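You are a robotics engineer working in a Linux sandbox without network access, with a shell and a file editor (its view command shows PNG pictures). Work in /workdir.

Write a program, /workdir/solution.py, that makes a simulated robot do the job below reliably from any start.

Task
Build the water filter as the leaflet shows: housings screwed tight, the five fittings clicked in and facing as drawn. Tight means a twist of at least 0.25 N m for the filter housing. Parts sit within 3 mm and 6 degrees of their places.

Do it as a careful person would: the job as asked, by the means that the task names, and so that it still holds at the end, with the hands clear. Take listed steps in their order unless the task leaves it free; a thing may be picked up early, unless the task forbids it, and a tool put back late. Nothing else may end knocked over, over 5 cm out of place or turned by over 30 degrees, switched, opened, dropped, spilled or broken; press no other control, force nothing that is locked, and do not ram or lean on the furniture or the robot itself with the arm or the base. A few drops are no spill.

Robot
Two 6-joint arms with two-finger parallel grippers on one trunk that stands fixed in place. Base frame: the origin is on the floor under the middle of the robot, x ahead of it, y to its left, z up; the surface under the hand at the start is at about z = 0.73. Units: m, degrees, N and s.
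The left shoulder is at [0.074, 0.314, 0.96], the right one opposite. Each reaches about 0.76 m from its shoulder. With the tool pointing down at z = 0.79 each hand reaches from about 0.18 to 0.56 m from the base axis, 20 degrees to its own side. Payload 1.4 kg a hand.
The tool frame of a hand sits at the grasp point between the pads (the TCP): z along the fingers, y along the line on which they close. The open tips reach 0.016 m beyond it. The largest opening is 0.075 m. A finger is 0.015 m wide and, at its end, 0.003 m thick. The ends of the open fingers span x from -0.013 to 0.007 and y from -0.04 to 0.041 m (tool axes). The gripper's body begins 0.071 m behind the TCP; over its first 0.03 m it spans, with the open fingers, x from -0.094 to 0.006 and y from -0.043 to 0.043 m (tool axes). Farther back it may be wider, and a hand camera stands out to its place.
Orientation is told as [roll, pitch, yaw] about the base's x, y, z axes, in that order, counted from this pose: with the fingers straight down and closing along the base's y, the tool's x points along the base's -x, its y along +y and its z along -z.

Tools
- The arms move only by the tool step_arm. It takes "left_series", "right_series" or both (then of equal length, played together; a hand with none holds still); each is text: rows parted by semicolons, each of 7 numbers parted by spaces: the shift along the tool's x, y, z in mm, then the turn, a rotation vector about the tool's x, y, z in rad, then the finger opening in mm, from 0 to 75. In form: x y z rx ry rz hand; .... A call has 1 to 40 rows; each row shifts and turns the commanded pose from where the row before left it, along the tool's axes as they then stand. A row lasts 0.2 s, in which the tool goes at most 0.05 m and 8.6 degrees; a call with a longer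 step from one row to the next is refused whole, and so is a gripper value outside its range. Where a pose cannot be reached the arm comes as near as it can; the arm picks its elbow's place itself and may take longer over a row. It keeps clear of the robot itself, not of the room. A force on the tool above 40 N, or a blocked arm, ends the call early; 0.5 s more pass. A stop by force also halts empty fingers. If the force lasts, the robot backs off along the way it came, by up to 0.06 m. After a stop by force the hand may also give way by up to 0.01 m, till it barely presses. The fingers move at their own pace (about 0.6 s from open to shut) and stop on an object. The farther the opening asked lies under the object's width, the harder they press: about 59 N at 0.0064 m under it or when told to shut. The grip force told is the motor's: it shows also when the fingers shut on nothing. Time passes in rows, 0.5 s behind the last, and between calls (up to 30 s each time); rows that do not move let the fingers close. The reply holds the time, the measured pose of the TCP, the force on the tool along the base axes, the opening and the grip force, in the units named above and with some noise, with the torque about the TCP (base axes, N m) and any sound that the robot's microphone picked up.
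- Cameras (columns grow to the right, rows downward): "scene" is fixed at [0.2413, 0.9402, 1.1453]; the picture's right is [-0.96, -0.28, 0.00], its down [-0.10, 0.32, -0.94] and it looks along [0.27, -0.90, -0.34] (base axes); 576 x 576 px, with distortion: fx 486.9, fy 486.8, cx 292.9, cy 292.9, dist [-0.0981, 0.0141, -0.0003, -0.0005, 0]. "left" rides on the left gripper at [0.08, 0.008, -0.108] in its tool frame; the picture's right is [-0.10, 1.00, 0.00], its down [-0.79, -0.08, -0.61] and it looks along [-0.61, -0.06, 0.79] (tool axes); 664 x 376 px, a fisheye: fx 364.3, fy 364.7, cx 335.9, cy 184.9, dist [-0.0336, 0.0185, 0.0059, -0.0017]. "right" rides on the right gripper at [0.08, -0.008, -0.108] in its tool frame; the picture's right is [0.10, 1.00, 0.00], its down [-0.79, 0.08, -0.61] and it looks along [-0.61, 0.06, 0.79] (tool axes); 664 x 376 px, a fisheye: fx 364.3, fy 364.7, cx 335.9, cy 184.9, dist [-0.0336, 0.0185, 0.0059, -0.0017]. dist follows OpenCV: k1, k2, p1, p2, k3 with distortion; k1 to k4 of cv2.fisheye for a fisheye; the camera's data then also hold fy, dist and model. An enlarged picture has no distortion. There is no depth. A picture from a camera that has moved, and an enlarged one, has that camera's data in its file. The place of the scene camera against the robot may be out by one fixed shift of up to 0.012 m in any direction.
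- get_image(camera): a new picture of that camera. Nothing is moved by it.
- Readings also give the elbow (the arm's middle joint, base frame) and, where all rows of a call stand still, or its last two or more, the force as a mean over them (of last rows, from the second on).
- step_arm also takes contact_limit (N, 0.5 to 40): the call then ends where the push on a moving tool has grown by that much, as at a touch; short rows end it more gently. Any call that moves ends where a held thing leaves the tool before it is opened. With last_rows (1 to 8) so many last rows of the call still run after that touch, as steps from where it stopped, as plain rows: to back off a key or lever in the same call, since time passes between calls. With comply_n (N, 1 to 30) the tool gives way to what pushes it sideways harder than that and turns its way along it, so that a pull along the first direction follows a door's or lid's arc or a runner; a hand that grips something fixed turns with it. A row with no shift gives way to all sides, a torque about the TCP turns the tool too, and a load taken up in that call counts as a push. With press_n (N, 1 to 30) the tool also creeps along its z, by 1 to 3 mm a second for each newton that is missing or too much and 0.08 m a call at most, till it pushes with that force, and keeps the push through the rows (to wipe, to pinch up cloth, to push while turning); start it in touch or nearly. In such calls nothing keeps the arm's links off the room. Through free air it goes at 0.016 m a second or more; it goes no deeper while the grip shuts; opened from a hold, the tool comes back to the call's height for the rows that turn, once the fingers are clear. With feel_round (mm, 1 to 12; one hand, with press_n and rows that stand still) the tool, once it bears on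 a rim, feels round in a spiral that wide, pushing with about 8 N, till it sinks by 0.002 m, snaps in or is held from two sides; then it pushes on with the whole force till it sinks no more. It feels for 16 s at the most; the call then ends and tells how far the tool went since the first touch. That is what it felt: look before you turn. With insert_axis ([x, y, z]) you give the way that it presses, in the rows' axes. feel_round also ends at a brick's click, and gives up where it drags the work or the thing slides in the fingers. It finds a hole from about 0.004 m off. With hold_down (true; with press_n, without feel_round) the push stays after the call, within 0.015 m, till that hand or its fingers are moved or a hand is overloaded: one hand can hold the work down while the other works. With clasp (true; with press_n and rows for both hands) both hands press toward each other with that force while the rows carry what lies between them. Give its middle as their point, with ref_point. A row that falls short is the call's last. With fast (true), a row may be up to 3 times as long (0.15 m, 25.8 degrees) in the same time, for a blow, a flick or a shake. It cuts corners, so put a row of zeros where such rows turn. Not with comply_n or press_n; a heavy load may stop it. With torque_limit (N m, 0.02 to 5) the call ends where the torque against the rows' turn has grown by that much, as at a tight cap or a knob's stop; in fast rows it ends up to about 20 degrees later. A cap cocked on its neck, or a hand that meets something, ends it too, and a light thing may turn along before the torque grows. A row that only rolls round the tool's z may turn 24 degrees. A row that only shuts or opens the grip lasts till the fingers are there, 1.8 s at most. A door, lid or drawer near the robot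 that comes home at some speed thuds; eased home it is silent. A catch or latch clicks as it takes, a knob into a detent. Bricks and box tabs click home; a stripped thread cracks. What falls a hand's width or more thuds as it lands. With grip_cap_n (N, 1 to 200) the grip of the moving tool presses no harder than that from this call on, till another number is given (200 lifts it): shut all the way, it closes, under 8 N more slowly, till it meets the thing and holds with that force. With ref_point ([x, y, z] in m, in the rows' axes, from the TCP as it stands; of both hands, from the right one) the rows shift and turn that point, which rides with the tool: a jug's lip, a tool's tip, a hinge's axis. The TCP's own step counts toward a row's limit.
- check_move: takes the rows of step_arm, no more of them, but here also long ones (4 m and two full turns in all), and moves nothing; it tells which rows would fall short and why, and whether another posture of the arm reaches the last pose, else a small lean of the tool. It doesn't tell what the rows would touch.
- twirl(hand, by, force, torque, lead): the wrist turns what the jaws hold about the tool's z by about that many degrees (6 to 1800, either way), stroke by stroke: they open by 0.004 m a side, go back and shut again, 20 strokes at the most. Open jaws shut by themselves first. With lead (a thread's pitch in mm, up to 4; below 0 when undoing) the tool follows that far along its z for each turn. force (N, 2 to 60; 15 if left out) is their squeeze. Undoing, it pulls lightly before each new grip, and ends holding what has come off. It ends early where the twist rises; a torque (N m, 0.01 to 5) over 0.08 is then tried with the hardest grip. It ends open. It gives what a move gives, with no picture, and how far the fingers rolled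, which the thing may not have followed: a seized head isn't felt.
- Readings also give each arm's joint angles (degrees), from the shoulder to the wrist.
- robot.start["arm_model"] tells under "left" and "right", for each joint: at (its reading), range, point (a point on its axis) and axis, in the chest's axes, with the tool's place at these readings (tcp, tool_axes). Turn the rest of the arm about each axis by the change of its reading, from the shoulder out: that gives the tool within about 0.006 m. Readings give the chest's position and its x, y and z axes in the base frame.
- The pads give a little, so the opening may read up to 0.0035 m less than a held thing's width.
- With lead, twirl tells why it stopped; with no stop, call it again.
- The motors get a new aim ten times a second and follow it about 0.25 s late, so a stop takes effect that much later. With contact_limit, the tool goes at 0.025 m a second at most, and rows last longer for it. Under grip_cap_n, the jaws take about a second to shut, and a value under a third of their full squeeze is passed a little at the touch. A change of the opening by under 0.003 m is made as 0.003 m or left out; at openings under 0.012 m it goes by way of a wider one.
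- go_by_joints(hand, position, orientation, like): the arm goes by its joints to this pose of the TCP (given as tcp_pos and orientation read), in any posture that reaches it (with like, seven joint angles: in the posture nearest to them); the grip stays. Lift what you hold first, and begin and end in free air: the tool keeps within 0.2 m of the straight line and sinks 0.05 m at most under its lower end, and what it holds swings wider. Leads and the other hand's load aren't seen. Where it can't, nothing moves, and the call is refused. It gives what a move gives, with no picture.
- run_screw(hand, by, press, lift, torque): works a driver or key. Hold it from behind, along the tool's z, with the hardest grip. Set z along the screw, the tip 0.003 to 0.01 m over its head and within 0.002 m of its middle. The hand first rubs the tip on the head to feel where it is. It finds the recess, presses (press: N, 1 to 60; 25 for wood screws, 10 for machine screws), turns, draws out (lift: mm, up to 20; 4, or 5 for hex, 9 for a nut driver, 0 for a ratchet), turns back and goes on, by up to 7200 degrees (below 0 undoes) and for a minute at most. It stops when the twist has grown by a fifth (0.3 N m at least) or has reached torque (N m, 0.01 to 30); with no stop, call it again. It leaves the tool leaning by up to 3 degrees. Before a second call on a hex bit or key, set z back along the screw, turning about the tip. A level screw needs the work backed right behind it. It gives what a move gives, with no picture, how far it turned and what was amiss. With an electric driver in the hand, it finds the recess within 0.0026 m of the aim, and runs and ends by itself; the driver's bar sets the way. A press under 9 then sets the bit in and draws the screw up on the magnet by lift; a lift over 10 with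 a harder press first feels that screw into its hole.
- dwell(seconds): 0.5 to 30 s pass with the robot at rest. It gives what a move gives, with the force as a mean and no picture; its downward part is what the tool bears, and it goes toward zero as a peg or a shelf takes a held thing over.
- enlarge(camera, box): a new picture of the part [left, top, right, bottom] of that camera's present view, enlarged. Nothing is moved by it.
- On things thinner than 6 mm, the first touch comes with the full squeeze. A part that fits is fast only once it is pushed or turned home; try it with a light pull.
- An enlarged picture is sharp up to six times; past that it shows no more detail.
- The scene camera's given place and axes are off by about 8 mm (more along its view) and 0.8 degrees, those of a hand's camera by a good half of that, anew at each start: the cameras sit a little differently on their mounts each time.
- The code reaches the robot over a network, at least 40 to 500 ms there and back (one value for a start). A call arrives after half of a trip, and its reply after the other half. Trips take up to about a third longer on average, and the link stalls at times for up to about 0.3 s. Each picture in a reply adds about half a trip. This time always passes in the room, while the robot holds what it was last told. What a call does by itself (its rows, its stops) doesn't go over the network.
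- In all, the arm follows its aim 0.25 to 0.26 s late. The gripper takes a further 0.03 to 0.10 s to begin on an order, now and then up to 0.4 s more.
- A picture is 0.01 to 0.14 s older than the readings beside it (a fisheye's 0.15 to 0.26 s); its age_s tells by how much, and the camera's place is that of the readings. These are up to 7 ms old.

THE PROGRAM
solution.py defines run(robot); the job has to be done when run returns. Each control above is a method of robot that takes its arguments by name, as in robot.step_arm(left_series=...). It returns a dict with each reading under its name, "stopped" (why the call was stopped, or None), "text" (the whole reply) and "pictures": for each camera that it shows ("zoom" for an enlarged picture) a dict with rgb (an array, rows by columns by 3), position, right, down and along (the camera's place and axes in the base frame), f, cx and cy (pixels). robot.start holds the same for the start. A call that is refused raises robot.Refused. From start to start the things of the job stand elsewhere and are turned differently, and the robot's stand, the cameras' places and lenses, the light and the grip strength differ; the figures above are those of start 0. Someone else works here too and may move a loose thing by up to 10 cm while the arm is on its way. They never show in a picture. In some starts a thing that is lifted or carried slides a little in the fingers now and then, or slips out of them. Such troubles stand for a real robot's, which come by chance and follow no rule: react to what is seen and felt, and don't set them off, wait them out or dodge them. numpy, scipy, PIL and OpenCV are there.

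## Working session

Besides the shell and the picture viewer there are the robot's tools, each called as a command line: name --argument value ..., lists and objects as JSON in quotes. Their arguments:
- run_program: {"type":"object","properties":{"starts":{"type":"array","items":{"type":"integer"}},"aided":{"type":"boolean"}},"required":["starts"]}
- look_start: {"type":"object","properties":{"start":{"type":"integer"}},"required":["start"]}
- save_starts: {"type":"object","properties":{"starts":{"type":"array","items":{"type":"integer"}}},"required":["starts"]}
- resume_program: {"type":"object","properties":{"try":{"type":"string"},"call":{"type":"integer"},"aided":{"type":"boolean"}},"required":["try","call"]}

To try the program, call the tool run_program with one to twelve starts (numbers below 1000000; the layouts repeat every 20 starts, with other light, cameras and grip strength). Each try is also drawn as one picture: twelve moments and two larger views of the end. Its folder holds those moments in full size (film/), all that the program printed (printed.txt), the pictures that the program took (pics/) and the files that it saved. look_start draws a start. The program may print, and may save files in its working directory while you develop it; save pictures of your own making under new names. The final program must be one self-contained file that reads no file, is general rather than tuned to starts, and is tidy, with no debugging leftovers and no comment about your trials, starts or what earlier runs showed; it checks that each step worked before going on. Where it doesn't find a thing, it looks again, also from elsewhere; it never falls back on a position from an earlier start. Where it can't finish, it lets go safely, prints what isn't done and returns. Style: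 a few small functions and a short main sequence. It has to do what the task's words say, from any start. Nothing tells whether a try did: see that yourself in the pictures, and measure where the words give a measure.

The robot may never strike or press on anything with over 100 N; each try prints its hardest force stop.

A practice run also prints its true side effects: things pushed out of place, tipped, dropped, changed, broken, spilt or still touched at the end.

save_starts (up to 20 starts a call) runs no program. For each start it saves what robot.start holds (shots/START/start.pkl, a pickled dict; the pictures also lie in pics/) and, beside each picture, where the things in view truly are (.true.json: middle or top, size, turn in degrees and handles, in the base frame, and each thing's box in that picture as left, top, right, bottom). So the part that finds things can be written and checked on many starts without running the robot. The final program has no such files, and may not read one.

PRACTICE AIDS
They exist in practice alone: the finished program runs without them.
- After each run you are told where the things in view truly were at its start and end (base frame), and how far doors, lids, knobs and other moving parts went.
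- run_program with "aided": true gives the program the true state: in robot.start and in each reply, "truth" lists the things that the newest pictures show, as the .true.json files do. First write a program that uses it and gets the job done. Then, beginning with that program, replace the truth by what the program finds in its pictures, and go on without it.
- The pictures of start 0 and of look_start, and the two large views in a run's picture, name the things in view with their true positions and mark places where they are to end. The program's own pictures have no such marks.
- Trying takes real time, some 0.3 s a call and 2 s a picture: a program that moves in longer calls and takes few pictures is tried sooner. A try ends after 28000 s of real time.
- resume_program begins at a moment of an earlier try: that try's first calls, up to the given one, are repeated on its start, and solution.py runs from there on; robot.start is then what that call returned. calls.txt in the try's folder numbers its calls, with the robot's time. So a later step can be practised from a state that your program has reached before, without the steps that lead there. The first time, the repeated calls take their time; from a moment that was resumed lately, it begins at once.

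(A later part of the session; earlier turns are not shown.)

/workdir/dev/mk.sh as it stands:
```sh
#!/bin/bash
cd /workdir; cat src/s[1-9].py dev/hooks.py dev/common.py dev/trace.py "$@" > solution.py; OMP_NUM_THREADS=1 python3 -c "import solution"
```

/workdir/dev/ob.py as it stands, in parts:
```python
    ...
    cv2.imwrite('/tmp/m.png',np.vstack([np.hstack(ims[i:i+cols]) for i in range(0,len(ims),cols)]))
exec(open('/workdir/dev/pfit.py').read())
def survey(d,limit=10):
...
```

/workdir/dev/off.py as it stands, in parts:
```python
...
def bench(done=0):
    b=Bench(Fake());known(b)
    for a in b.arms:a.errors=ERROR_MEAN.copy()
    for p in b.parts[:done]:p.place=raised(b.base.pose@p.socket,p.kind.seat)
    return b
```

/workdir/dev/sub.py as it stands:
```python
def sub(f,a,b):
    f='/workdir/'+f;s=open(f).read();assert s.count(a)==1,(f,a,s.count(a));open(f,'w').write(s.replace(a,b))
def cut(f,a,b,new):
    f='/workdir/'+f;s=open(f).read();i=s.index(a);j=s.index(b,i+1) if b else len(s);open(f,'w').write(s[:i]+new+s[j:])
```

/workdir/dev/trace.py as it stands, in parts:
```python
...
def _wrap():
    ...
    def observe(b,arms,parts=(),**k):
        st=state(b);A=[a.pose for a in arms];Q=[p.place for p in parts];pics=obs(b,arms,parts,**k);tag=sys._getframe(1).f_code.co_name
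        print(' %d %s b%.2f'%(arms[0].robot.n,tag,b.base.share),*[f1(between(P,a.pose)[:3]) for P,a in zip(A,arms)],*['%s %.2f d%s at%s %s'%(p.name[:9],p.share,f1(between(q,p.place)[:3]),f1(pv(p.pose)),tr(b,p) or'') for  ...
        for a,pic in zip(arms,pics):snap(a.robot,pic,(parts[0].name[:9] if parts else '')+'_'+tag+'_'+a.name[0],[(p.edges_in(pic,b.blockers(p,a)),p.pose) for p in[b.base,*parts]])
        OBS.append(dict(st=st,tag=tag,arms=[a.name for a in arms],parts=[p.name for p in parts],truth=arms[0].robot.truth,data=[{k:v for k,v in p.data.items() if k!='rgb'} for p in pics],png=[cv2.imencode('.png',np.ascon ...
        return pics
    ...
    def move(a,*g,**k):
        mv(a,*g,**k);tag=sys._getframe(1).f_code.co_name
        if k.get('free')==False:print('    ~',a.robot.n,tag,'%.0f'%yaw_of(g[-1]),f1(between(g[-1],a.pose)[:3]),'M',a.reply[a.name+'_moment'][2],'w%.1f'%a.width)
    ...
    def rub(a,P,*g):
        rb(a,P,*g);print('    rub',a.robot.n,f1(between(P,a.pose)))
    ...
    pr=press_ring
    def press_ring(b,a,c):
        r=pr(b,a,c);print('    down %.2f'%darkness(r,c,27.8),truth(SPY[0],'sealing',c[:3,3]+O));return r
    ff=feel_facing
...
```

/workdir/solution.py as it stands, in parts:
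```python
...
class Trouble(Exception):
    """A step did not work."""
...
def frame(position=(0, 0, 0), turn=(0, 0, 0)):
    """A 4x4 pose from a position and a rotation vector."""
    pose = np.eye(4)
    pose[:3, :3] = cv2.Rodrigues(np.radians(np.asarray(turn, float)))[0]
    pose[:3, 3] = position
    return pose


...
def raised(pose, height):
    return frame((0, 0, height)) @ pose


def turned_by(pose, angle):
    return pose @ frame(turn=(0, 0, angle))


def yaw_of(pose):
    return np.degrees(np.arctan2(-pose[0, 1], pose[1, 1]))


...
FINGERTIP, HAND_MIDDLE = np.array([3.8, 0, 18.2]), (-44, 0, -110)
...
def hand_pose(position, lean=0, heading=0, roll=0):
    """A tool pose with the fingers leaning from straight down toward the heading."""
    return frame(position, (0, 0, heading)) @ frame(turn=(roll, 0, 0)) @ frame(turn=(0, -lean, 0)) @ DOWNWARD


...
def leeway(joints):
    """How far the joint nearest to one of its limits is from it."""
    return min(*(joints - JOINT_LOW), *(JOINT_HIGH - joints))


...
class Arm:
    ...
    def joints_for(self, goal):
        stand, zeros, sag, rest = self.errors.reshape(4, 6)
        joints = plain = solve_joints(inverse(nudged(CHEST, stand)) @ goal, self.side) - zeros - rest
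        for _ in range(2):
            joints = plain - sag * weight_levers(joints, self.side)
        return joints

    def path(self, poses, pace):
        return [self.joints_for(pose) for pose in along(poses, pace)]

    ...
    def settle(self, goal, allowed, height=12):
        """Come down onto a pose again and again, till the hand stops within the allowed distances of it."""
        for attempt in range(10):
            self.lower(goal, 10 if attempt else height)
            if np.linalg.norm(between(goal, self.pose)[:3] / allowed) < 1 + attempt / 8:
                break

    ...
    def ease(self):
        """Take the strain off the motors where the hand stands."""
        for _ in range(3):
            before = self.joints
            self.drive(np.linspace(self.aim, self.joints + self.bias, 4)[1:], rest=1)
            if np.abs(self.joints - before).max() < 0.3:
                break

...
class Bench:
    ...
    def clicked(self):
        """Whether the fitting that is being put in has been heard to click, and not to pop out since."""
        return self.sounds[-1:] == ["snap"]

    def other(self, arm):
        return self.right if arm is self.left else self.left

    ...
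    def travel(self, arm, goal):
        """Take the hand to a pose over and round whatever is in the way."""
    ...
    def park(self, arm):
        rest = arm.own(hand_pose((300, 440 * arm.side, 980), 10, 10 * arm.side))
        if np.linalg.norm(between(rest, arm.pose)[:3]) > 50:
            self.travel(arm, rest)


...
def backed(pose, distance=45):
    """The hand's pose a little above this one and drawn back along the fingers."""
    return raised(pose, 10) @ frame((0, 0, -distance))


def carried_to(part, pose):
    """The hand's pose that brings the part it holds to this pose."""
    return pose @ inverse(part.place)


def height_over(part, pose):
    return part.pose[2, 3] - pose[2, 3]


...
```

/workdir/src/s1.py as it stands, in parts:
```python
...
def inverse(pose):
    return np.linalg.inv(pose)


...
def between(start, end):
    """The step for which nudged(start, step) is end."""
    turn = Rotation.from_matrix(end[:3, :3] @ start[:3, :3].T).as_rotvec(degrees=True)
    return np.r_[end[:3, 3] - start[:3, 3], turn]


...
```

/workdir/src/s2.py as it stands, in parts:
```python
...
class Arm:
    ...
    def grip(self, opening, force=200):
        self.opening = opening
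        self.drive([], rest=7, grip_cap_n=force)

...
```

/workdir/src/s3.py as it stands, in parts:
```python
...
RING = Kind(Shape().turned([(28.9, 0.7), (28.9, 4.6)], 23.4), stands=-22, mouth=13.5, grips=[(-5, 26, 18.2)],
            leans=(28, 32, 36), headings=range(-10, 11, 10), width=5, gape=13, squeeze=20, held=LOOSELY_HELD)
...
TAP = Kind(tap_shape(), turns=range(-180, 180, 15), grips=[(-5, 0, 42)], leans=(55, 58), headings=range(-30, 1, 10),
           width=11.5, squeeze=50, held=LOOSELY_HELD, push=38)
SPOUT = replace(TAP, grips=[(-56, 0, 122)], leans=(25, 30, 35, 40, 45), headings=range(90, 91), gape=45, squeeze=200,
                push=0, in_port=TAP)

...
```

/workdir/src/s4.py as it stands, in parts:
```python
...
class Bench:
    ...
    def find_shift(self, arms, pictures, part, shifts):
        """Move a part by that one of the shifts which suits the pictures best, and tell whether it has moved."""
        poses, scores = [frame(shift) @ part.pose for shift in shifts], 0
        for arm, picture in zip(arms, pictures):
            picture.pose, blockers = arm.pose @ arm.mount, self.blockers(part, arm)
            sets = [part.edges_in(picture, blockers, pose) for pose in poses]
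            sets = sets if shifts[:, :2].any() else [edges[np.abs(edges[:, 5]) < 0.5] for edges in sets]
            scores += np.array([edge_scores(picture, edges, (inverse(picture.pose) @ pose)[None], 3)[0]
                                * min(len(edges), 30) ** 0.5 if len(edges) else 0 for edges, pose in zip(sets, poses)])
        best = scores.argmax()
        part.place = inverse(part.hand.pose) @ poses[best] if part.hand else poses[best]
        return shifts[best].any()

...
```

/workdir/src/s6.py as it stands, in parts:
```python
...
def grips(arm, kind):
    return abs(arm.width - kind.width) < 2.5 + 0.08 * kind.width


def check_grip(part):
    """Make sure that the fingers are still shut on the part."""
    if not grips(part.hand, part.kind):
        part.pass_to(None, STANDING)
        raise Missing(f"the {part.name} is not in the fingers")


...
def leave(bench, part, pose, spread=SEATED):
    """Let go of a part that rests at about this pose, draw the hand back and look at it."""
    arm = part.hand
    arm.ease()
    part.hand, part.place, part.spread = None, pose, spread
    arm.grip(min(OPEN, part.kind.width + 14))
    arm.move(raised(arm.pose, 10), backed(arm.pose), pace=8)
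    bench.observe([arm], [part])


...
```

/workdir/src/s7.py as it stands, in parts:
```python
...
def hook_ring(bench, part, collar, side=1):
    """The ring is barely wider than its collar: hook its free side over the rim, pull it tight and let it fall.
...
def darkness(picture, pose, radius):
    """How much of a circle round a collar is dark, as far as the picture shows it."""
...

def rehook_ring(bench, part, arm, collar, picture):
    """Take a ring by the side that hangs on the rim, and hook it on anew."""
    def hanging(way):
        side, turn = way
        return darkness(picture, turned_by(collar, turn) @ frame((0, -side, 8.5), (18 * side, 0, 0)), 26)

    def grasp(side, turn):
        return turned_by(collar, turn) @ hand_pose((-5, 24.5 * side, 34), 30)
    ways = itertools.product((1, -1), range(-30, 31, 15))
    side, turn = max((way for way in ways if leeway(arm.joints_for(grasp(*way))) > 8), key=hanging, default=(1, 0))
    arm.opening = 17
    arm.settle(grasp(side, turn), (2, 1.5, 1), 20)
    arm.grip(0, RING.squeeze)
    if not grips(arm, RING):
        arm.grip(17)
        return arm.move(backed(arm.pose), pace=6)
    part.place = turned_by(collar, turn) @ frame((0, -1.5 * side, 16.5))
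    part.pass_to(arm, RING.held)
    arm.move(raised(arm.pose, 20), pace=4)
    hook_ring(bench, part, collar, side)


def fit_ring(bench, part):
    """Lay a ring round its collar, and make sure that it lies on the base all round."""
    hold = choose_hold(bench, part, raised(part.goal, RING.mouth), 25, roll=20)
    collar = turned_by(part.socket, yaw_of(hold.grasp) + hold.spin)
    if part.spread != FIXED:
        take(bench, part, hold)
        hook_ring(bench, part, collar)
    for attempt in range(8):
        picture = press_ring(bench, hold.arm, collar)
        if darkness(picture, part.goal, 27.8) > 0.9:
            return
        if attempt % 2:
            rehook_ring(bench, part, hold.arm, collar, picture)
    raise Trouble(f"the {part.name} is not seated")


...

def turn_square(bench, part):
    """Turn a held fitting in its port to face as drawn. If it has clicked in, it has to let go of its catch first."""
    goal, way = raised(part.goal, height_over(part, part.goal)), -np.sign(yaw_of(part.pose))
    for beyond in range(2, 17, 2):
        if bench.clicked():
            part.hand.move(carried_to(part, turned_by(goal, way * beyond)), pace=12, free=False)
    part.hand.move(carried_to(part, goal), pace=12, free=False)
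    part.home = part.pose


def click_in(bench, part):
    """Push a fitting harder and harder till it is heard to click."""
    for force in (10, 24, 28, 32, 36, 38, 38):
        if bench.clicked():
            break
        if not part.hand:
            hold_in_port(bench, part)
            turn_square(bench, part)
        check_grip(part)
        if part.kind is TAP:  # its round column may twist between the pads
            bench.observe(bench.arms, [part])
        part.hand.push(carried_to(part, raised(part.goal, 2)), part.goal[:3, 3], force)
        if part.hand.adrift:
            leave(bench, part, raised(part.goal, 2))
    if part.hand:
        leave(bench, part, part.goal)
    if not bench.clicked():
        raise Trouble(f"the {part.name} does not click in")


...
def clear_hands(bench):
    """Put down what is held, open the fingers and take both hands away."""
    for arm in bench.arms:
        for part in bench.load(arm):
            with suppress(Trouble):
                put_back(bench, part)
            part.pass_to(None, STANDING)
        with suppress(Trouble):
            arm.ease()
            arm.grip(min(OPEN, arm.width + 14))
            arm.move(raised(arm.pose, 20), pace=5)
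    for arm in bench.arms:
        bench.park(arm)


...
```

```bash
cd /workdir; export OMP_NUM_THREADS=1; cat > /tmp/p.py <<'E'
import sys;sys.path.insert(0,'/workdir/dev')
from sub import *
cut('src/s7.py','def press_ring','def rehook_ring','''def press_ring(bench, arm, collar, force):
    """A falling ring may wedge at a slant: press it down with the fingers astride the collar, and look at it."""
    arm.opening, astride = 50.5, collar @ hand_pose((0, 0, 0), 32) @ frame(-FINGERTIP)
    bench.park(bench.other(arm))
    bench.travel(arm, raised(astride, 36))
    arm.settle(raised(astride, 22), (2.5, 1.2, 3), 14)
    arm.rub(astride, collar[:3, 3], np.outer((22, 19, 16, 13, 10, 8, 6, 5), (0, 0, 1)), force)
    arm.ease()
    arm.move(raised(astride, 22), backed(raised(astride, 12)), pace=6)
    return bench.observe([arm])[0]


''')
cut('src/s7.py','    for attempt in range(8):\n        picture = press_ring','    raise Trouble(f"the {part.name} is not seated")','''    for turn, force in ((0, 2), (0, 6), (20, 7), (-20, 7), (0, 8), (20, 8), (-20, 8)):
        picture = press_ring(bench, hold.arm, turned_by(collar, turn), force)
        if darkness(picture, part.goal, 27.8) > 0.96:
            return
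        if force > 2 and not turn:
            rehook_ring(bench, part, hold.arm, collar, picture)
''')
sub('src/s7.py','frame((0, -1.5 * side, 16.5))','frame((0, -1.5 * side, 12.5), (9 * side, 0, 0))')
cut('src/s7.py','def turn_square','def click_in','''def turn_square(bench, part):
    """Turn a held fitting in its port to face as drawn.
    If it has clicked in, its catch has to let go first: it is twisted the way that the wrist has more room for."""
    arm, goal = part.hand, raised(part.goal, height_over(part, part.goal))

    def twisted(angle, start=yaw_of(part.pose)):
        return carried_to(part, turned_by(goal, start + angle))
    way = max((1, -1), key=lambda way: leeway(arm.joints_for(twisted(24 * way))))
    for angle in range(8, 25, 2):
        if bench.clicked():
            arm.move(twisted(way * angle), pace=12, free=False)
    arm.move(carried_to(part, goal), pace=12, free=False)
    part.home = part.pose


''')
sub('src/s3.py','SPOUT = replace(TAP, grips=[(-56, 0, 122)], leans=(25, 30, 35, 40, 45), headings=range(90, 91), gape=45, squeeze=200,\n                push=0, in_port=TAP)','SPOUT = replace(TAP, grips=[(-54, 0, 124)], leans=(26, 30), headings=range(90, 91), gape=45, squeeze=200, push=0,\n                in_port=TAP)')
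sub('src/s7.py','''    for arm in bench.arms:
        bench.park(arm)
''','''    for arm in bench.arms * 2:
        with suppress(Trouble):
            bench.park(arm)
''')
sub('dev/trace.py','def press_ring(b,a,c):\n        r=pr(b,a,c)','def press_ring(b,a,c,f):\n        r=pr(b,a,c,f)')
E
python3 /tmp/p.py; grep -h "HOLD tap" runs/046_*/out.txt | sort | uniq -c; grep -n "^SPOUT" -A1 runs/046_start1/solution.py; dev/mk.sh dev/e26.py
```

```text
      1 HOLD tap left z 42 lean 55 head -0 spin 0 mark -13.7
      1 HOLD tap right z 106 lean 25 head 90 spin 0 mark -26.6
      1 HOLD tap right z 106 lean 25 head 90 spin 0 mark -28.6
      1 HOLD tap right z 106 lean 30 head 90 spin 0 mark -10.0
      1 HOLD tap right z 106 lean 30 head 90 spin 0 mark -12.6
      2 HOLD tap right z 106 lean 30 head 90 spin 0 mark -13.0
      1 HOLD tap right z 106 lean 30 head 90 spin 0 mark -13.1
      1 HOLD tap right z 106 lean 30 head 90 spin 0 mark -13.2
      1 HOLD tap right z 106 lean 30 head 90 spin 0 mark -13.5
      1 HOLD tap right z 106 lean 30 head 90 spin 0 mark -13.9
      1 HOLD tap right z 106 lean 30 head 90 spin 0 mark -15.5
      1 HOLD tap right z 106 lean 30 head 90 spin 0 mark -19.0
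      1 HOLD tap right z 106 lean 30 head 90 spin 0 mark -22.0
      1 HOLD tap right z 106 lean 30 head 90 spin 0 mark -22.9
      1 HOLD tap right z 106 lean 30 head 90 spin 0 mark -23.3
      1 HOLD tap right z 106 lean 30 head 90 spin 0 mark -25.1
      1 HOLD tap right z 106 lean 30 head 90 spin 0 mark -7.8
      1 HOLD tap right z 106 lean 30 head 90 spin 0 mark -7.9
      1 HOLD tap right z 106 lean 30 head 90 spin 0 mark -8.6
      1 HOLD tap right z 124 lean 30 head 90 spin 0 mark -15.7
      1 HOLD tap right z 124 lean 30 head 90 spin 0 mark -16.9
      1 HOLD tap right z 124 lean 30 head 90 spin 0 mark -20.2
      1 HOLD tap right z 124 lean 30 head 90 spin 0 mark -23.1
      1 HOLD tap right z 42 lean 55 head -0 spin 0 mark -14.1
      1 HOLD tap right z 42 lean 55 head -0 spin 0 mark -14.3
      1 HOLD tap right z 42 lean 55 head -10 spin 0 mark -9.0
      1 HOLD tap right z 42 lean 55 head -20 spin 0 mark -10.0
      1 HOLD tap right z 42 lean 55 head -20 spin 0 mark -10.2
      1 HOLD tap right z 42 lean 55 head -20 spin 0 mark -10.6
grep: runs/046_start1/solution.py: No such file or directory
```

run_program --starts '[2,4,5,6,23,9]' --aided true

```text
start 2: the program ran to its end; ended at 964 s after 449 calls; force stops 0; side effects: none; picture: runs/049_start2/film.png
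truly, at the start (base frame, m): sealing ring middle [0.395, 0.267, 0.755], turned -90.0 degrees; sediment cartridge middle [0.595, 0.345, 0.796], turned -90.0 degrees; centring cap middle [0.495, 0.265, 0.752], turned -90.0 degrees; sealing ring middle [0.395, 0.345, 0.755], turned -90.0 degrees; carbon cartridge middle [0.595, 0.425, 0.796], turned -90.0 degrees; centring cap middle [0.495, 0.345, 0.752], turned -90.0 degrees; sealing ring middle [0.395, 0.423, 0.755], turned -90.0 degrees; resin cartridge middle [0.595, 0.265, 0.796], turned -90.0 degrees; centring cap middle [0.495, 0.425, 0.752], turned -90.0 degrees; top brace middle [0.38, 0.055, 0.751], turned -90.0 degrees; filter housing middle [0.595, -0.155, 0.811], turned -90.0 degrees; filter housing middle [0.595, -0.24, 0.811], turned -90.0 degrees; filter housing middle [0.595, -0.325, 0.811], turned -90.0 degrees; inlet elbow middle [0.385, -0.32, 0.77], turned -90.0 degrees; pressure gauge middle [0.385, -0.265, 0.766], turned -90.0 degrees; drain stopper middle [0.385, -0.14, 0.763], turned -90.0 degrees
truly, at the end (base frame, m): sealing ring middle [0.562, 0.147, 0.777], turned -129.0 degrees; sediment cartridge middle [0.595, 0.345, 0.796], turned -90.0 degrees; centring cap middle [0.495, 0.265, 0.752], turned -90.0 degrees; sealing ring middle [0.549, 0.063, 0.777], turned -95.0 degrees; carbon cartridge middle [0.595, 0.425, 0.796], turned -90.0 degrees; centring cap middle [0.495, 0.345, 0.752], turned -90.0 degrees; sealing ring middle [0.534, -0.021, 0.777], turned -146.0 degrees; resin cartridge middle [0.595, 0.265, 0.796], turned -90.0 degrees; centring cap middle [0.495, 0.425, 0.752], turned -90.0 degrees; top brace middle [0.379, 0.055, 0.751], turned -90.0 degrees; filter housing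 middle [0.594, -0.155, 0.811], turned -90.0 degrees; filter housing middle [0.594, -0.24, 0.811], turned -90.0 degrees; filter housing middle [0.594, -0.325, 0.811], turned -90.0 degrees; inlet elbow middle [0.49, 0.205, 0.784], turned -101.0 degrees; pressure gauge middle [0.384, -0.265, 0.766], turned -90.0 degrees; drain stopper middle [0.384, -0.14, 0.763], turned -90.0 degrees

start 4: the program ran to its end; ended at 733 s after 351 calls; force stops 0; side effects: wf spout is still touched; picture: runs/049_start4/film.png
truly, at the start (base frame, m): sealing ring middle [0.395, 0.267, 0.755], turned -90.0 degrees; sediment cartridge middle [0.595, 0.345, 0.796], turned -90.0 degrees; centring cap middle [0.495, 0.265, 0.752], turned -90.0 degrees; sealing ring middle [0.395, 0.345, 0.755], turned -90.0 degrees; carbon cartridge middle [0.595, 0.425, 0.796], turned -90.0 degrees; centring cap middle [0.495, 0.345, 0.752], turned -90.0 degrees; sealing ring middle [0.395, 0.423, 0.755], turned -90.0 degrees; resin cartridge middle [0.595, 0.265, 0.796], turned -90.0 degrees; centring cap middle [0.495, 0.425, 0.752], turned -90.0 degrees; top brace middle [0.38, 0.055, 0.751], turned -90.0 degrees; filter housing middle [0.595, -0.155, 0.811], turned -90.0 degrees; filter housing middle [0.595, -0.24, 0.811], turned -90.0 degrees; filter housing middle [0.595, -0.325, 0.811], turned -90.0 degrees; inlet elbow middle [0.385, -0.32, 0.77], turned -90.0 degrees; pressure gauge middle [0.385, -0.265, 0.766], turned -90.0 degrees; drain stopper middle [0.385, -0.14, 0.763], turned -90.0 degrees
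truly, at the end (base frame, m): sealing ring middle [0.567, 0.141, 0.777], turned -103.0 degrees; sediment cartridge middle [0.595, 0.345, 0.796], turned -90.0 degrees; centring cap middle [0.495, 0.265, 0.752], turned -90.0 degrees; sealing ring middle [0.564, 0.055, 0.777], turned -99.0 degrees; carbon cartridge middle [0.595, 0.425, 0.796], turned -90.0 degrees; centring cap middle [0.495, 0.345, 0.752], turned -90.0 degrees; sealing ring middle [0.563, -0.029, 0.777], turned -134.0 degrees; resin cartridge middle [0.595, 0.265, 0.796], turned -90.0 degrees; centring cap middle [0.495, 0.425, 0.752], turned -90.0 degrees; top brace middle [0.38, 0.055, 0.751], turned -90.0 degrees; filter housing middle [0.595, -0.155, 0.811], turned -90.0 degrees; filter housing middle [0.595, -0.24, 0.811], turned -90.0 degrees; filter housing middle [0.595, -0.325, 0.811], turned -90.0 degrees; inlet elbow middle [0.488, 0.189, 0.784], turned -92.0 degrees; pressure gauge middle [0.385, -0.265, 0.766], turned -90.0 degrees; drain stopper middle [0.385, -0.14, 0.763], turned -90.0 degrees

start 5: the program ran to its end; ended at 1072 s after 421 calls; force stops 0; side effects: none; picture: runs/049_start5/film.png
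truly, at the start (base frame, m): sealing ring middle [0.395, 0.267, 0.755], turned -90.0 degrees; sediment cartridge middle [0.595, 0.345, 0.796], turned -90.0 degrees; centring cap middle [0.495, 0.265, 0.752], turned -90.0 degrees; sealing ring middle [0.395, 0.345, 0.755], turned -90.0 degrees; carbon cartridge middle [0.595, 0.425, 0.796], turned -90.0 degrees; centring cap middle [0.495, 0.345, 0.752], turned -90.0 degrees; sealing ring middle [0.395, 0.423, 0.755], turned -90.0 degrees; resin cartridge middle [0.595, 0.265, 0.796], turned -90.0 degrees; centring cap middle [0.495, 0.425, 0.752], turned -90.0 degrees; top brace middle [0.38, 0.055, 0.751], turned -90.0 degrees; filter housing middle [0.595, -0.155, 0.811], turned -90.0 degrees; filter housing middle [0.595, -0.24, 0.811], turned -90.0 degrees; filter housing middle [0.595, -0.325, 0.811], turned -90.0 degrees; inlet elbow middle [0.385, -0.32, 0.77], turned -90.0 degrees; pressure gauge middle [0.385, -0.265, 0.766], turned -90.0 degrees; drain stopper middle [0.385, -0.14, 0.763], turned -90.0 degrees
truly, at the end (base frame, m): sealing ring middle [0.565, 0.144, 0.788], turned -119.0 degrees; sediment cartridge middle [0.595, 0.345, 0.796], turned -90.0 degrees; centring cap middle [0.495, 0.265, 0.752], turned -90.0 degrees; sealing ring middle [0.565, 0.055, 0.777], turned -82.0 degrees; carbon cartridge middle [0.595, 0.425, 0.796], turned -90.0 degrees; centring cap middle [0.495, 0.345, 0.752], turned -90.0 degrees; sealing ring middle [0.565, -0.029, 0.777], turned -133.0 degrees; resin cartridge middle [0.595, 0.265, 0.796], turned -90.0 degrees; centring cap middle [0.495, 0.425, 0.752], turned -90.0 degrees; top brace middle [0.38, 0.055, 0.751], turned -90.0 degrees; filter housing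 middle [0.595, -0.155, 0.811], turned -90.0 degrees; filter housing middle [0.595, -0.24, 0.811], turned -90.0 degrees; filter housing middle [0.595, -0.325, 0.811], turned -90.0 degrees; inlet elbow middle [0.487, 0.188, 0.784], turned -92.0 degrees; pressure gauge middle [0.385, -0.265, 0.766], turned -90.0 degrees; drain stopper middle [0.385, -0.14, 0.763], turned -90.0 degrees

start 6: the program ran to its end; ended at 1333 s after 520 calls; force stops 0; side effects: none; picture: runs/049_start6/film.png
truly, at the start (base frame, m): sealing ring middle [0.395, 0.267, 0.755], turned -90.0 degrees; sediment cartridge middle [0.595, 0.345, 0.796], turned -90.0 degrees; centring cap middle [0.495, 0.265, 0.752], turned -90.0 degrees; sealing ring middle [0.395, 0.345, 0.755], turned -90.0 degrees; carbon cartridge middle [0.595, 0.425, 0.796], turned -90.0 degrees; centring cap middle [0.495, 0.345, 0.752], turned -90.0 degrees; sealing ring middle [0.395, 0.423, 0.755], turned -90.0 degrees; resin cartridge middle [0.595, 0.265, 0.796], turned -90.0 degrees; centring cap middle [0.495, 0.425, 0.752], turned -90.0 degrees; top brace middle [0.38, 0.055, 0.751], turned -90.0 degrees; filter housing middle [0.595, -0.155, 0.811], turned -90.0 degrees; filter housing middle [0.595, -0.24, 0.811], turned -90.0 degrees; filter housing middle [0.595, -0.325, 0.811], turned -90.0 degrees; inlet elbow middle [0.385, -0.32, 0.77], turned -90.0 degrees; pressure gauge middle [0.385, -0.265, 0.766], turned -90.0 degrees; drain stopper middle [0.385, -0.14, 0.763], turned -90.0 degrees
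truly, at the end (base frame, m): sealing ring middle [0.567, 0.141, 0.777], turned -144.0 degrees; sediment cartridge middle [0.595, 0.345, 0.796], turned -90.0 degrees; centring cap middle [0.495, 0.265, 0.752], turned -90.0 degrees; sealing ring middle [0.565, 0.056, 0.777], turned -164.0 degrees; carbon cartridge middle [0.595, 0.425, 0.796], turned -90.0 degrees; centring cap middle [0.495, 0.345, 0.752], turned -90.0 degrees; sealing ring middle [0.563, -0.028, 0.777], turned 180.0 degrees; resin cartridge middle [0.595, 0.265, 0.796], turned -90.0 degrees; centring cap middle [0.495, 0.425, 0.752], turned -90.0 degrees; top brace middle [0.38, 0.055, 0.751], turned -90.0 degrees; filter housing middle [0.595, -0.155, 0.811], turned -90.0 degrees; filter housing middle [0.595, -0.24, 0.811], turned -90.0 degrees; filter housing middle [0.595, -0.325, 0.811], turned -90.0 degrees; inlet elbow middle [0.488, 0.189, 0.784], turned -95.0 degrees; pressure gauge middle [0.385, -0.265, 0.766], turned -90.0 degrees; drain stopper middle [0.385, -0.14, 0.763], turned -90.0 degrees

start 23: the program ran to its end; ended at 970 s after 423 calls; force stops 0; side effects: none; picture: runs/049_start23/film.png
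truly, at the start (base frame, m): sealing ring middle [0.395, 0.267, 0.755], turned -90.0 degrees; sediment cartridge middle [0.595, 0.345, 0.796], turned -90.0 degrees; centring cap middle [0.495, 0.265, 0.752], turned -90.0 degrees; sealing ring middle [0.395, 0.345, 0.755], turned -90.0 degrees; carbon cartridge middle [0.595, 0.425, 0.796], turned -90.0 degrees; centring cap middle [0.495, 0.345, 0.752], turned -90.0 degrees; sealing ring middle [0.395, 0.423, 0.755], turned -90.0 degrees; resin cartridge middle [0.595, 0.265, 0.796], turned -90.0 degrees; centring cap middle [0.495, 0.425, 0.752], turned -90.0 degrees; top brace middle [0.38, 0.055, 0.751], turned -90.0 degrees; filter housing middle [0.595, -0.155, 0.811], turned -90.0 degrees; filter housing middle [0.595, -0.24, 0.811], turned -90.0 degrees; filter housing middle [0.595, -0.325, 0.811], turned -90.0 degrees; inlet elbow middle [0.385, -0.32, 0.77], turned -90.0 degrees; pressure gauge middle [0.385, -0.265, 0.766], turned -90.0 degrees; drain stopper middle [0.385, -0.14, 0.763], turned -90.0 degrees
truly, at the end (base frame, m): sealing ring middle [0.566, 0.14, 0.777], turned -155.0 degrees; sediment cartridge middle [0.595, 0.345, 0.796], turned -90.0 degrees; centring cap middle [0.495, 0.265, 0.752], turned -90.0 degrees; sealing ring middle [0.567, 0.055, 0.777], turned -142.0 degrees; carbon cartridge middle [0.595, 0.425, 0.796], turned -90.0 degrees; centring cap middle [0.495, 0.345, 0.752], turned -90.0 degrees; sealing ring middle [0.566, -0.03, 0.777], turned -138.0 degrees; resin cartridge middle [0.595, 0.265, 0.796], turned -90.0 degrees; centring cap middle [0.495, 0.425, 0.752], turned -90.0 degrees; top brace middle [0.38, 0.055, 0.751], turned -90.0 degrees; filter housing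 middle [0.595, -0.155, 0.811], turned -90.0 degrees; filter housing middle [0.595, -0.24, 0.811], turned -90.0 degrees; filter housing middle [0.595, -0.325, 0.811], turned -90.0 degrees; inlet elbow middle [0.487, 0.186, 0.784], turned -92.0 degrees; pressure gauge middle [0.385, -0.265, 0.766], turned -90.0 degrees; drain stopper middle [0.385, -0.14, 0.763], turned -90.0 degrees

start 9: the program ran to its end; ended at 781 s after 338 calls; force stops 0; side effects: none; picture: runs/049_start9/film.png
truly, at the start (base frame, m): sealing ring middle [0.395, 0.267, 0.755], turned -90.0 degrees; sediment cartridge middle [0.595, 0.345, 0.796], turned -90.0 degrees; centring cap middle [0.495, 0.265, 0.752], turned -90.0 degrees; sealing ring middle [0.395, 0.345, 0.755], turned -90.0 degrees; carbon cartridge middle [0.595, 0.425, 0.796], turned -90.0 degrees; centring cap middle [0.495, 0.345, 0.752], turned -90.0 degrees; sealing ring middle [0.395, 0.423, 0.755], turned -90.0 degrees; resin cartridge middle [0.595, 0.265, 0.796], turned -90.0 degrees; centring cap middle [0.495, 0.425, 0.752], turned -90.0 degrees; top brace middle [0.38, 0.055, 0.751], turned -90.0 degrees; filter housing middle [0.595, -0.155, 0.811], turned -90.0 degrees; filter housing middle [0.595, -0.24, 0.811], turned -90.0 degrees; filter housing middle [0.595, -0.325, 0.811], turned -90.0 degrees; inlet elbow middle [0.385, -0.32, 0.77], turned -90.0 degrees; pressure gauge middle [0.385, -0.265, 0.766], turned -90.0 degrees; drain stopper middle [0.385, -0.14, 0.763], turned -90.0 degrees
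truly, at the end (base frame, m): sealing ring middle [0.566, 0.14, 0.777], turned -114.0 degrees; sediment cartridge middle [0.595, 0.345, 0.796], turned -90.0 degrees; centring cap middle [0.495, 0.265, 0.752], turned -90.0 degrees; sealing ring middle [0.567, 0.054, 0.777], turned -100.0 degrees; carbon cartridge middle [0.595, 0.425, 0.796], turned -90.0 degrees; centring cap middle [0.495, 0.345, 0.752], turned -90.0 degrees; sealing ring middle [0.567, -0.03, 0.777], turned -101.0 degrees; resin cartridge middle [0.595, 0.265, 0.796], turned -90.0 degrees; centring cap middle [0.495, 0.425, 0.752], turned -90.0 degrees; top brace middle [0.38, 0.055, 0.751], turned -90.0 degrees; filter housing middle [0.595, -0.155, 0.811], turned -90.0 degrees; filter housing middle [0.595, -0.24, 0.811], turned -90.0 degrees; filter housing middle [0.595, -0.325, 0.811], turned -90.0 degrees; inlet elbow middle [0.487, 0.186, 0.784], turned -91.0 degrees; pressure gauge middle [0.385, -0.265, 0.766], turned -90.0 degrees; drain stopper middle [0.385, -0.14, 0.763], turned -90.0 degrees
```

```bash
cd /workdir; for s in 2 4 5 6 23 9; do echo == $s; grep "WEDGE\|  down\|hook_ring\|Trying\|GAVE\|TOUCH\|FINAL\|OFF\|turn_square\|heard" runs/049_start$s/out.txt | awk '/  down/{split($3,a,"/");printf "d%s(%s/%s) ",$2,a[1],a[3];next} / hook_ring b/{printf "H%s ",$(NF-1);next} /turn_square/{printf "[%s %s M%s] ",$4,$5,$(NF-1);next} /heard/{printf "%s",$NF;next} /~/{next} {print "";printf "%s: ",$0}' | cut -c1-700; echo; done
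```

```text
== 2

WEDGE 90 T34,85,2/-120.0/0: d1.00(T34,85,2/0) 
WEDGE -90 T34,-2,12/-123.0/20: d0.43(T32,-2,12/20) d0.47(T32,-2,12/20) HT30,-6,35/-93.0/24 HT34,1,16/-97.0/6 d0.60(T34,-1,11/17) d0.50(T34,0,8/11) d0.47(T34,0,8/11) d1.00(T36,0,2/0) 
WEDGE 90 T36,-85,12/-140.0/19: d1.00(T34,-85,2/0) 
OFF elbow 8: 'snap'}'pop'}'snap'}'pop'}[16 [-0.2 M-0.09] [0 [0.6 M0.07] [0 [0.2 M0.08] 'snap'}
FINAL elbow ['snap', 'pop', 'snap', 'pop', 'snap'] T-46,131,9/-91.0/0: 
Trying again: the tap does not come up.: 
OFF tap -8: 'snap'}
TOUCH -5.6: [76 [4.0 M0.95] [74 [5.7 M1.13] [72 [4.3 M1.25] [70 [6.0 M1.3] [68 [4.6 M1.4] [66 [5.2 M1.43] [64 [2.3 M1.41] [62 [3.2 M1.46] [60 [4.4 M1.43] [89 [-22.0 M-0.67] 
TOUCH -6.5: [81 [7.9 M0.7] [79 [9.6 M0.81] [77 [7.9 M0.84] [75 [8.5 M0.97] [73 [7.6 M1.22] [71 [8.2 M1.3] [69 [8.0 M1.32] [67 [4.9 M1.37] [65 [5.4 M1.46] [95 [-17.9 M-0.98] 
TOUCH -6.0: [81 [8.1 M0.66] [79 [8.8 M0.79] [77 [10.8 M0.93] [75 [6.6 M1.13] [73 [8.4 M1.21] [71 [3.0 M1.23] [69 [4.1 M1.36] [67 [5.7 M1.4] [65 [3.7 M1.39] [95 [-15.1 M-0.94] 
Trying again: the tap does not face as drawn.: 
TOUCH -6.9: [79 [7.8 M0.89] [77 [7.9 M1.0] [75 [7.5 M1.15] [73 [4.8 M1.31] 'pop'}[71 [3.7 M0.05] [94 [3.5 M-0.03] [-10 [-0.7 M0.06] 'snap'}
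TOUCH -3.0: 
FINAL tap ['snap', 'pop', 'snap'] None: 

== 4

WEDGE 90 T36,87,12/-121.0/20: d0.40(T36,87,12/20) d0.33(T36,89,12/20) HT38,93,44/-101.0/20 HT34,85,14/-102.0/5 d1.00(T34,86,2/0) 
WEDGE 60 T38,2,13/-120.0/21: d0.43(T36,3,12/21) d0.30(T36,3,13/21) HT40,7,44/-98.0/16 HT34,0,15/-97.0/6 d1.00(T34,0,2/0) 
WEDGE -120 T32,-87,12/-130.0/20: d0.33(T32,-87,12/20) d0.30(T32,-88,12/20) d1.00(T36,-84,2/0) 
OFF elbow 8: 'snap'}'pop'}'snap'}'pop'}[16 [0.1 M-0.01] [0 [-0.3 M0.03] [0 [-0.4 M0.11] 'snap'}
FINAL elbow ['snap', 'pop', 'snap', 'pop', 'snap'] T-46,132,9/-91.0/0: 
OFF tap -8: 'snap'}
TOUCH -9.4: [73 [4.1 M1.03] [71 [4.4 M1.17] [69 [3.0 M1.31] 'pop'}[67 [-0.2 M0.07] [90 [-0.9 M-0.03] [-10 [-0.1 M0.06] 
    p.hand.move(carried_to(p,raised(p.goal,2.5)),free=False);click_in(b,p);p.socket=s;do(b,fit_fitting,p);print('FINAL',n,b.sounds,tr(b,p)): 

== 5

WEDGE 135 T34,86,11/-125.0/16: d0.73(T34,86,11/18) d0.77(T34,86,11/17) 
Trying again: the left arm was held up (stopped in row 8 (left hand): the held thing left the tool; the commanded pose is now the measured one).: 
Trying again: the ring 1 is not where it was.: 
GAVE UP not found: ring 1: 
WEDGE 45 T38,0,13/-122.0/21: d0.13(T36,-1,12/19) d0.17(T36,0,11/18) HT40,5,40/-89.0/24 HT34,0,13/-85.0/7 HT40,7,39/-84.0/18 HT34,0,15/-81.0/4 d1.00(T34,0,2/0) 
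WEDGE 90 T36,-85,10/-130.0/16: d0.27(T34,-85,10/15) d1.00(T36,-84,2/0) 
OFF elbow 8: 'snap'}'pop'}[16 [0.6 M-0.08] [-0 [0.9 M0.03] [0 [0.1 M-0.03] 'snap'}
FINAL elbow ['snap', 'pop', 'snap'] T-46,131,9/-91.0/0: 
OFF tap 8: 'snap'}
TOUCH 6.3: [89 [7.6 M0.97] [87 [8.0 M1.13] [85 [9.9 M1.28] [83 [8.0 M1.34] 'pop'}[81 [2.2 M0.04] [90 [1.6 M-0.06] [-20 [-0.4 M0.06] 'snap'}
TOUCH -3.2: 
FINAL tap ['snap', 'pop', 'snap'] None: 

== 6

WEDGE 45 T38,85,13/-117.0/21: d0.13(T36,84,12/20) d0.20(T34,85,11/16) HT32,78,42/-150.0/15 HT36,85,15/-152.0/7 HT34,80,44/-152.0/19 HT38,83,16/-153.0/7 HT34,81,46/-152.0/21 HT40,86,18/-153.0/7 HT30,82,48/-152.0/22 HT36,84,16/-153.0/9 HT32,83,48/-152.0/21 HT36,84,16/-152.0/8 HT32,81,47/-152.0/22 HT38,83,16/-153.0/9 
Trying again: the ring 1 does not go over its collar.: HT30,77,43/-144.0/21 HT34,85,13/-144.0/9 d1.00(T34,85,2/0) 
WEDGE 45 T38,0,13/-118.0/21: d0.10(T36,-1,12/21) d0.20(T36,-1,11/18) HT32,-6,38/-155.0/27 HT42,6,19/-150.0/9 HT30,-11,44/-150.0/8 HT44,5,18/-150.0/6 HT34,-11,43/-150.0/11 HT44,5,17/-150.0/6 HT38,-12,40/-147.0/13 HT40,-4,16/-148.0/6 HT32,-10,43/-147.0/19 HT36,-1,13/-148.0/10 HT32,-9,43/-148.0/23 HT36,-2,14/-149.0/9 
Trying again: the ring 2 does not go over its collar.: HT32,-5,45/-164.0/20 HT36,-1,16/-164.0/6 HT32,-8,43/-165.0/21 HT34,0,14/-164.0/8 d1.00(T34,1,2/0) 
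WEDGE 45 T38,-85,12/-139.0/20: d0.33(T36,-85,12/19) d0.60(T36,-85,10/16) HT40,-92,43/-175.0/18 HT34,-84,13/-179.0/5 d0.83(T34,-84,2/0) d1.00(T34,-84,2/0) 
OFF elbow -8: 'snap'}'pop'}[1 [1.2 M-0.11] [-0 [1.2 M0.1] 'snap'}
FINAL elbow ['snap', 'pop', 'snap'] T-46,131,9/-93.0/0: 
OFF tap 8: 'snap'}
TOUCH 7.9: [89 [7.6 M0.9] [87 [9.5 M1.05] [85 [8.0 M1.19] [83 [10.4 M1.33] 'pop'}[81 [1.4 M0.04] [89 [1.9 M-0.03] 'snap'}
TOUCH -0.3: 
FINAL tap ['snap', 'pop', 'snap'] None: 

== 23

WEDGE 45 T38,86,13/-120.0/21: d0.43(T36,88,12/21) d0.53(T34,87,12/20) HT40,94,40/-158.0/26 HT34,85,16/-155.0/6 d0.97(T34,85,2/0) 
WEDGE 135 T34,1,11/-120.0/18: d0.77(T34,0,11/17) d0.77(T34,0,11/17) HT36,5,41/-144.0/16 HT24,-7,17/-142.0/3 HT30,9,47/-142.0/15 HT20,-7,17/-142.0/1 HT28,10,46/-142.0/16 HT20,-7,17/-141.0/2 HT28,9,46/-141.0/17 HT20,-6,18/-140.0/5 HT28,10,46/-141.0/17 HT22,-7,18/-140.0/4 HT28,10,46/-141.0/16 HT22,-7,18/-140.0/3 
Trying again: the ring 2 does not go over its collar.: HT30,-10,46/-143.0/21 HT34,0,13/-143.0/8 d1.00(T34,0,2/0) 
WEDGE 45 T36,-84,12/-136.0/20: d1.00(T34,-85,2/0) 
OFF elbow 8: 'snap'}'pop'}[19 [1.1 M-0.11] [-0 [0.8 M0.06] [0 [0.1 M0.02] 'snap'}
FINAL elbow ['snap', 'pop', 'snap'] T-46,131,9/-92.0/0: 
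OFF tap 8: 'snap'}
TOUCH 8.6: [91 [7.4 M0.94] [89 [9.2 M1.07] 'pop'}[87 [4.1 M0.06] [90 [3.1 M-0.09] [-20 [0.4 M0.02] 'snap'}
TOUCH 1.0: 
FINAL tap ['snap', 'pop', 'snap'] None: 

== 9

WEDGE 45 T36,85,12/-114.0/19: d1.00(T34,85,2/0) 
WEDGE 90 T38,2,12/-119.0/21: d0.23(T36,1,12/20) d0.30(T36,2,12/20) HT38,7,42/-101.0/20 HT32,-6,18/-101.0/4 HT38,8,41/-100.0/19 HT34,0,16/-100.0/6 d1.00(T34,-1,2/0) 
WEDGE 120 T36,-81,12/-132.0/20: d0.23(T36,-81,12/20) d0.20(T36,-81,13/21) HT30,-78,37/-103.0/18 HT34,-85,14/-101.0/6 d1.00(T34,-85,2/0) 
OFF elbow -8: 'snap'}[-14 [-0.9 M1.09] [-16 [-0.6 M1.16] 'pop'}[-18 [0.1 M0.02] [-0 [0.5 M-0.08] [0 [-0.2 M0.01] 'snap'}
FINAL elbow ['snap', 'pop', 'snap'] T-46,131,9/-91.0/0: 
OFF tap -8: 'snap'}
TOUCH -3.6: 
FINAL tap ['snap'] None: 
```

```bash
cd /workdir; tail -48 runs/049_start4/out.txt | cut -c1-200; grep -n "does not come up" -B4 -A4 runs/049_start2/out.txt | cut -c1-200; grep -n "held thing left" -B6 -A8 runs/049_start5/out.txt | cut -c1-200 | head -30
```

```text
    push 317 -24 [-0.1 -0.0 -0.6 -0.3 -0.1 -0.1]
 319 click_in b0.98 [0.9 0.1 0.9] [0.2 -0.0 0.0] tap 0.83 d[-0.2 -0.1 0.2] at[-45.0 -122.5 1.5 -0.4 -0.6 -7.5]  w74.9
  # 320  {'heard': 'snap'}
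    push 321 -28 [-0.5 -0.0 -2.1 -0.4 -0.2 -0.2] snap
 325 leave b0.96 [-0.7 1.3 -0.2] tap 0.83 d[-0.1 -0.1 -0.0] at[-45.6 -122.1 -0.0 -0.2 0.1 -9.5]  w26.0
STEP fit_fitting_tap call 326 t676 cpu46
HOLD tap right z 124 lean 30 head 90 spin 0 mark -19.1
 329 seize b1.00 [0.2 -3.4 0.7] tap 0.75 d[-0.2 0.1 -0.6] at[-45.7 -122.0 -0.6 -0.2 1.7 -11.5]  w55.9
TOUCH -9.4
    ~ 335 turn_square 73 [4.1 -0.7 -0.7] M 1.03 w10.9
    ~ 336 turn_square 71 [4.4 -0.4 -0.7] M 1.17 w10.9
    ~ 337 turn_square 69 [3.0 0.5 -0.8] M 1.31 w11.2
  # 338  {'heard': 'pop'}
    ~ 338 turn_square 67 [-0.2 -0.7 3.1] M 0.07 w10.7
    ~ 339 turn_square 90 [-0.9 1.9 1.9] M -0.03 w10.7
 343 leave b0.89 [7.8 -4.8 0.2] tap 0.63 d[-0.3 -0.0 0.8] at[-45.8 -122.0 0.8 1.5 -0.1 -0.4]  w25.5
HOLD tap right z 42 lean 55 head -10 spin 0 mark -10.8
 345 seize b0.94 [-1.1 1.7 -0.7] tap 0.61 d[0.1 0.1 0.0] at[-45.7 -121.9 0.8 0.0 0.8 1.6]  w31.7
    ~ 349 turn_square -10 [-0.1 0.6 -0.4] M 0.06 w10.9
Traceback (most recent call last):
  File "solution.py", line 1773, in run
    try:(f or (globals().get('trial') or (carry_on if robot.start['clock']>1 else _run)))(robot)
        ~~~~~~~~~~~~~~~~~~~~~~~~~~~~~~~~~~~~~~~~~~~~~~~~~~~~~~~~~~~~~~~~~~~~~~~~~~~~~~~~~^^^^^^^
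  File "solution.py", line 1792, in trial
    p.hand.move(carried_to(p,raised(p.goal,2.5)),free=False);click_in(b,p);p.socket=s;do(b,fit_fitting,p);print('FINAL',n,b.sounds,tr(b,p))
                                                                                      ~~^^^^^^^^^^^^^^^^^
  File "solution.py", line 1759, in do
    return d(b,step,part)
  File "solution.py", line 1584, in do
    return step(bench, part)
  File "solution.py", line 1546, in fit_fitting
    click_in(bench, part)
    ~~~~~~~~^^^^^^^^^^^^^
  File "solution.py", line 1525, in click_in
    bench.observe(bench.arms, [part])
    ~~~~~~~~~~~~~^^^^^^^^^^^^^^^^^^^^
  File "solution.py", line 1726, in observe
    st=state(b);A=[a.pose for a in arms];Q=[p.place for p in parts];pics=obs(b,arms,parts,**k);tag=sys._getframe(1).f_code.co_name
                                                                         ~~~^^^^^^^^^^^^^^^^^^
  File "solution.py", line 807, in observe
    moved = [self.find_shift(arms, pictures, part, shifts) for part, shifts in trials if len(shifts)]
             ~~~~~~~~~~~~~~~^^^^^^^^^^^^^^^^^^^^^^^^^^^^^^
  File "solution.py", line 850, in find_shift
    scores += np.array([edge_scores(picture, edges, (inverse(picture.pose) @ pose)[None], 3)[0]
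numpy._core._exceptions._UFuncOutputCastingError: Cannot cast ufunc 'add' output from dtype('float64') to dtype('int64') with casting rule 'same_kind'

END t0 cpu49
102-STEP start_fitting_tap call 249 t545 cpu35
103-HOLD tap right z 42 lean 55 head -20 spin 0 mark -10.5
104- 252 seize b0.99 [-2.3 3.2 -1.1] tap 0.67 d[7.9 -3.5 -0.7] at[-45.6 -233.5 -14.7 0.3 -0.2 3.6]  w30.8
105- 259 take b0.99 [1.6 1.1 -1.1] tap 0.62 d[1.4 -0.1 -6.1] at[-49.7 -230.3 -9.9 3.8 6.2 4.2]  w10.8
106:Trying again: the tap does not come up.
107-    ~ 265 sink -17 [-4.4 1.8 4.1] M 0.05 w10.8
108- 270 leave b0.99 [0.6 -0.3 -0.2] tap 0.54 d[-0.8 -0.7 -0.1] at[-45.9 -232.4 -14.8 -0.1 -0.0 4.6]  w25.7
109-HOLD tap right z 42 lean 55 head -20 spin 0 mark -9.6
110- 276 seize b0.99 [0.4 -0.4 0.2] tap 0.52 d[0.1 -0.3 -0.2] at[-45.7 -232.7 -15.0 0.4 -0.2 9.3]  w31.9
17-    rub 42 [-0.4 -0.7 14.0 -0.4 -0.2 -0.2]
18- 45 press_ring b0.89 [0.1 -0.3 -0.2] w50.5
19-    down 0.73 T34,86,11/-122.0/18
20-    rub 49 [-10.2 4.3 9.4 0.9 2.4 0.4]
21- 52 press_ring b0.91 [-0.3 -0.5 0.1] w50.5
22-    down 0.77 T34,86,11/-122.0/17
23:  # 57 stopped in row 8 (left hand): the held thing left the tool; the comman {'stopped in row 8 (left hand)': 'the held thing left the tool; the commanded pose is now the measured one'}
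24:Trying again: the left arm was held up (stopped in row 8 (left hand): the held thing left the tool; the commanded pose is now the measured one).
25- 63 put_back b0.89 [-0.9 1.5 -0.6] ring 1 0.23 d[1.2 0.4 -0.6] at[-139.1 212.6 3.8 1.9 -1.0 0.0] T-138,290,-20/-90.0/0 w0.0
26-    ~ 66 sink -0 [0.1 -0.7 -0.3] M -0.02 w0.0
27- 70 leave b0.89 [-0.1 0.3 -0.4] ring 1 0.29 d[-2.5 0.9 -0.4] at[-140.2 213.3 -21.6 0.0 0.0 0.0] T-138,290,-20/-90.0/0 w18.9
28-HOLD ring 1 left z 18 lean 28 head -0 spin -30 mark -17.8
29- 79 seize b0.85 [0.0 -0.8 0.2] ring 1 0.25 d[-1.1 -1.5 -0.3] at[-141.3 211.8 -21.9 0.0 0.0 0.0] T-138,290,-20/-90.0/0 w18.0
30-Trying again: the ring 1 is not where it was.
31- 88 look_round b0.87 [-0.5 -0.2 -0.2] w31.9
32- 90 look_round b0.81 [0.6 0.3 0.7] w31.9
```

```bash
cd /workdir; export OMP_NUM_THREADS=1; cat > /tmp/p.py <<'E'
import sys;sys.path.insert(0,'/workdir/dev')
from sub import *
sub('src/s4.py','for shift in shifts], 0\n','for shift in shifts], np.zeros(len(shifts))\n')
cut('src/s7.py','    if not grips(arm, RING):\n        arm.grip(17)','def fit_ring','''    place = inverse(arm.pose) @ turned_by(collar, turn) @ frame((0, -1.5 * side, 12.5), (9 * side, 0, 0))
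    with suppress(Stopped):  # the ring may stay behind
        arm.move(raised(arm.pose, 20), pace=4)
    if grips(arm, RING):
        part.hand, part.place, part.spread = arm, place, RING.held
        hook_ring(bench, part, collar, side)


''')
sub('src/s6.py','''    arm = part.hand
    arm.ease()
    if np.linalg.norm(between(part.home''','''    arm = part.hand
    check_grip(part)
    arm.ease()
    if np.linalg.norm(between(part.home''')
E
python3 /tmp/p.py; dev/mk.sh
```

```text
(no output)
```

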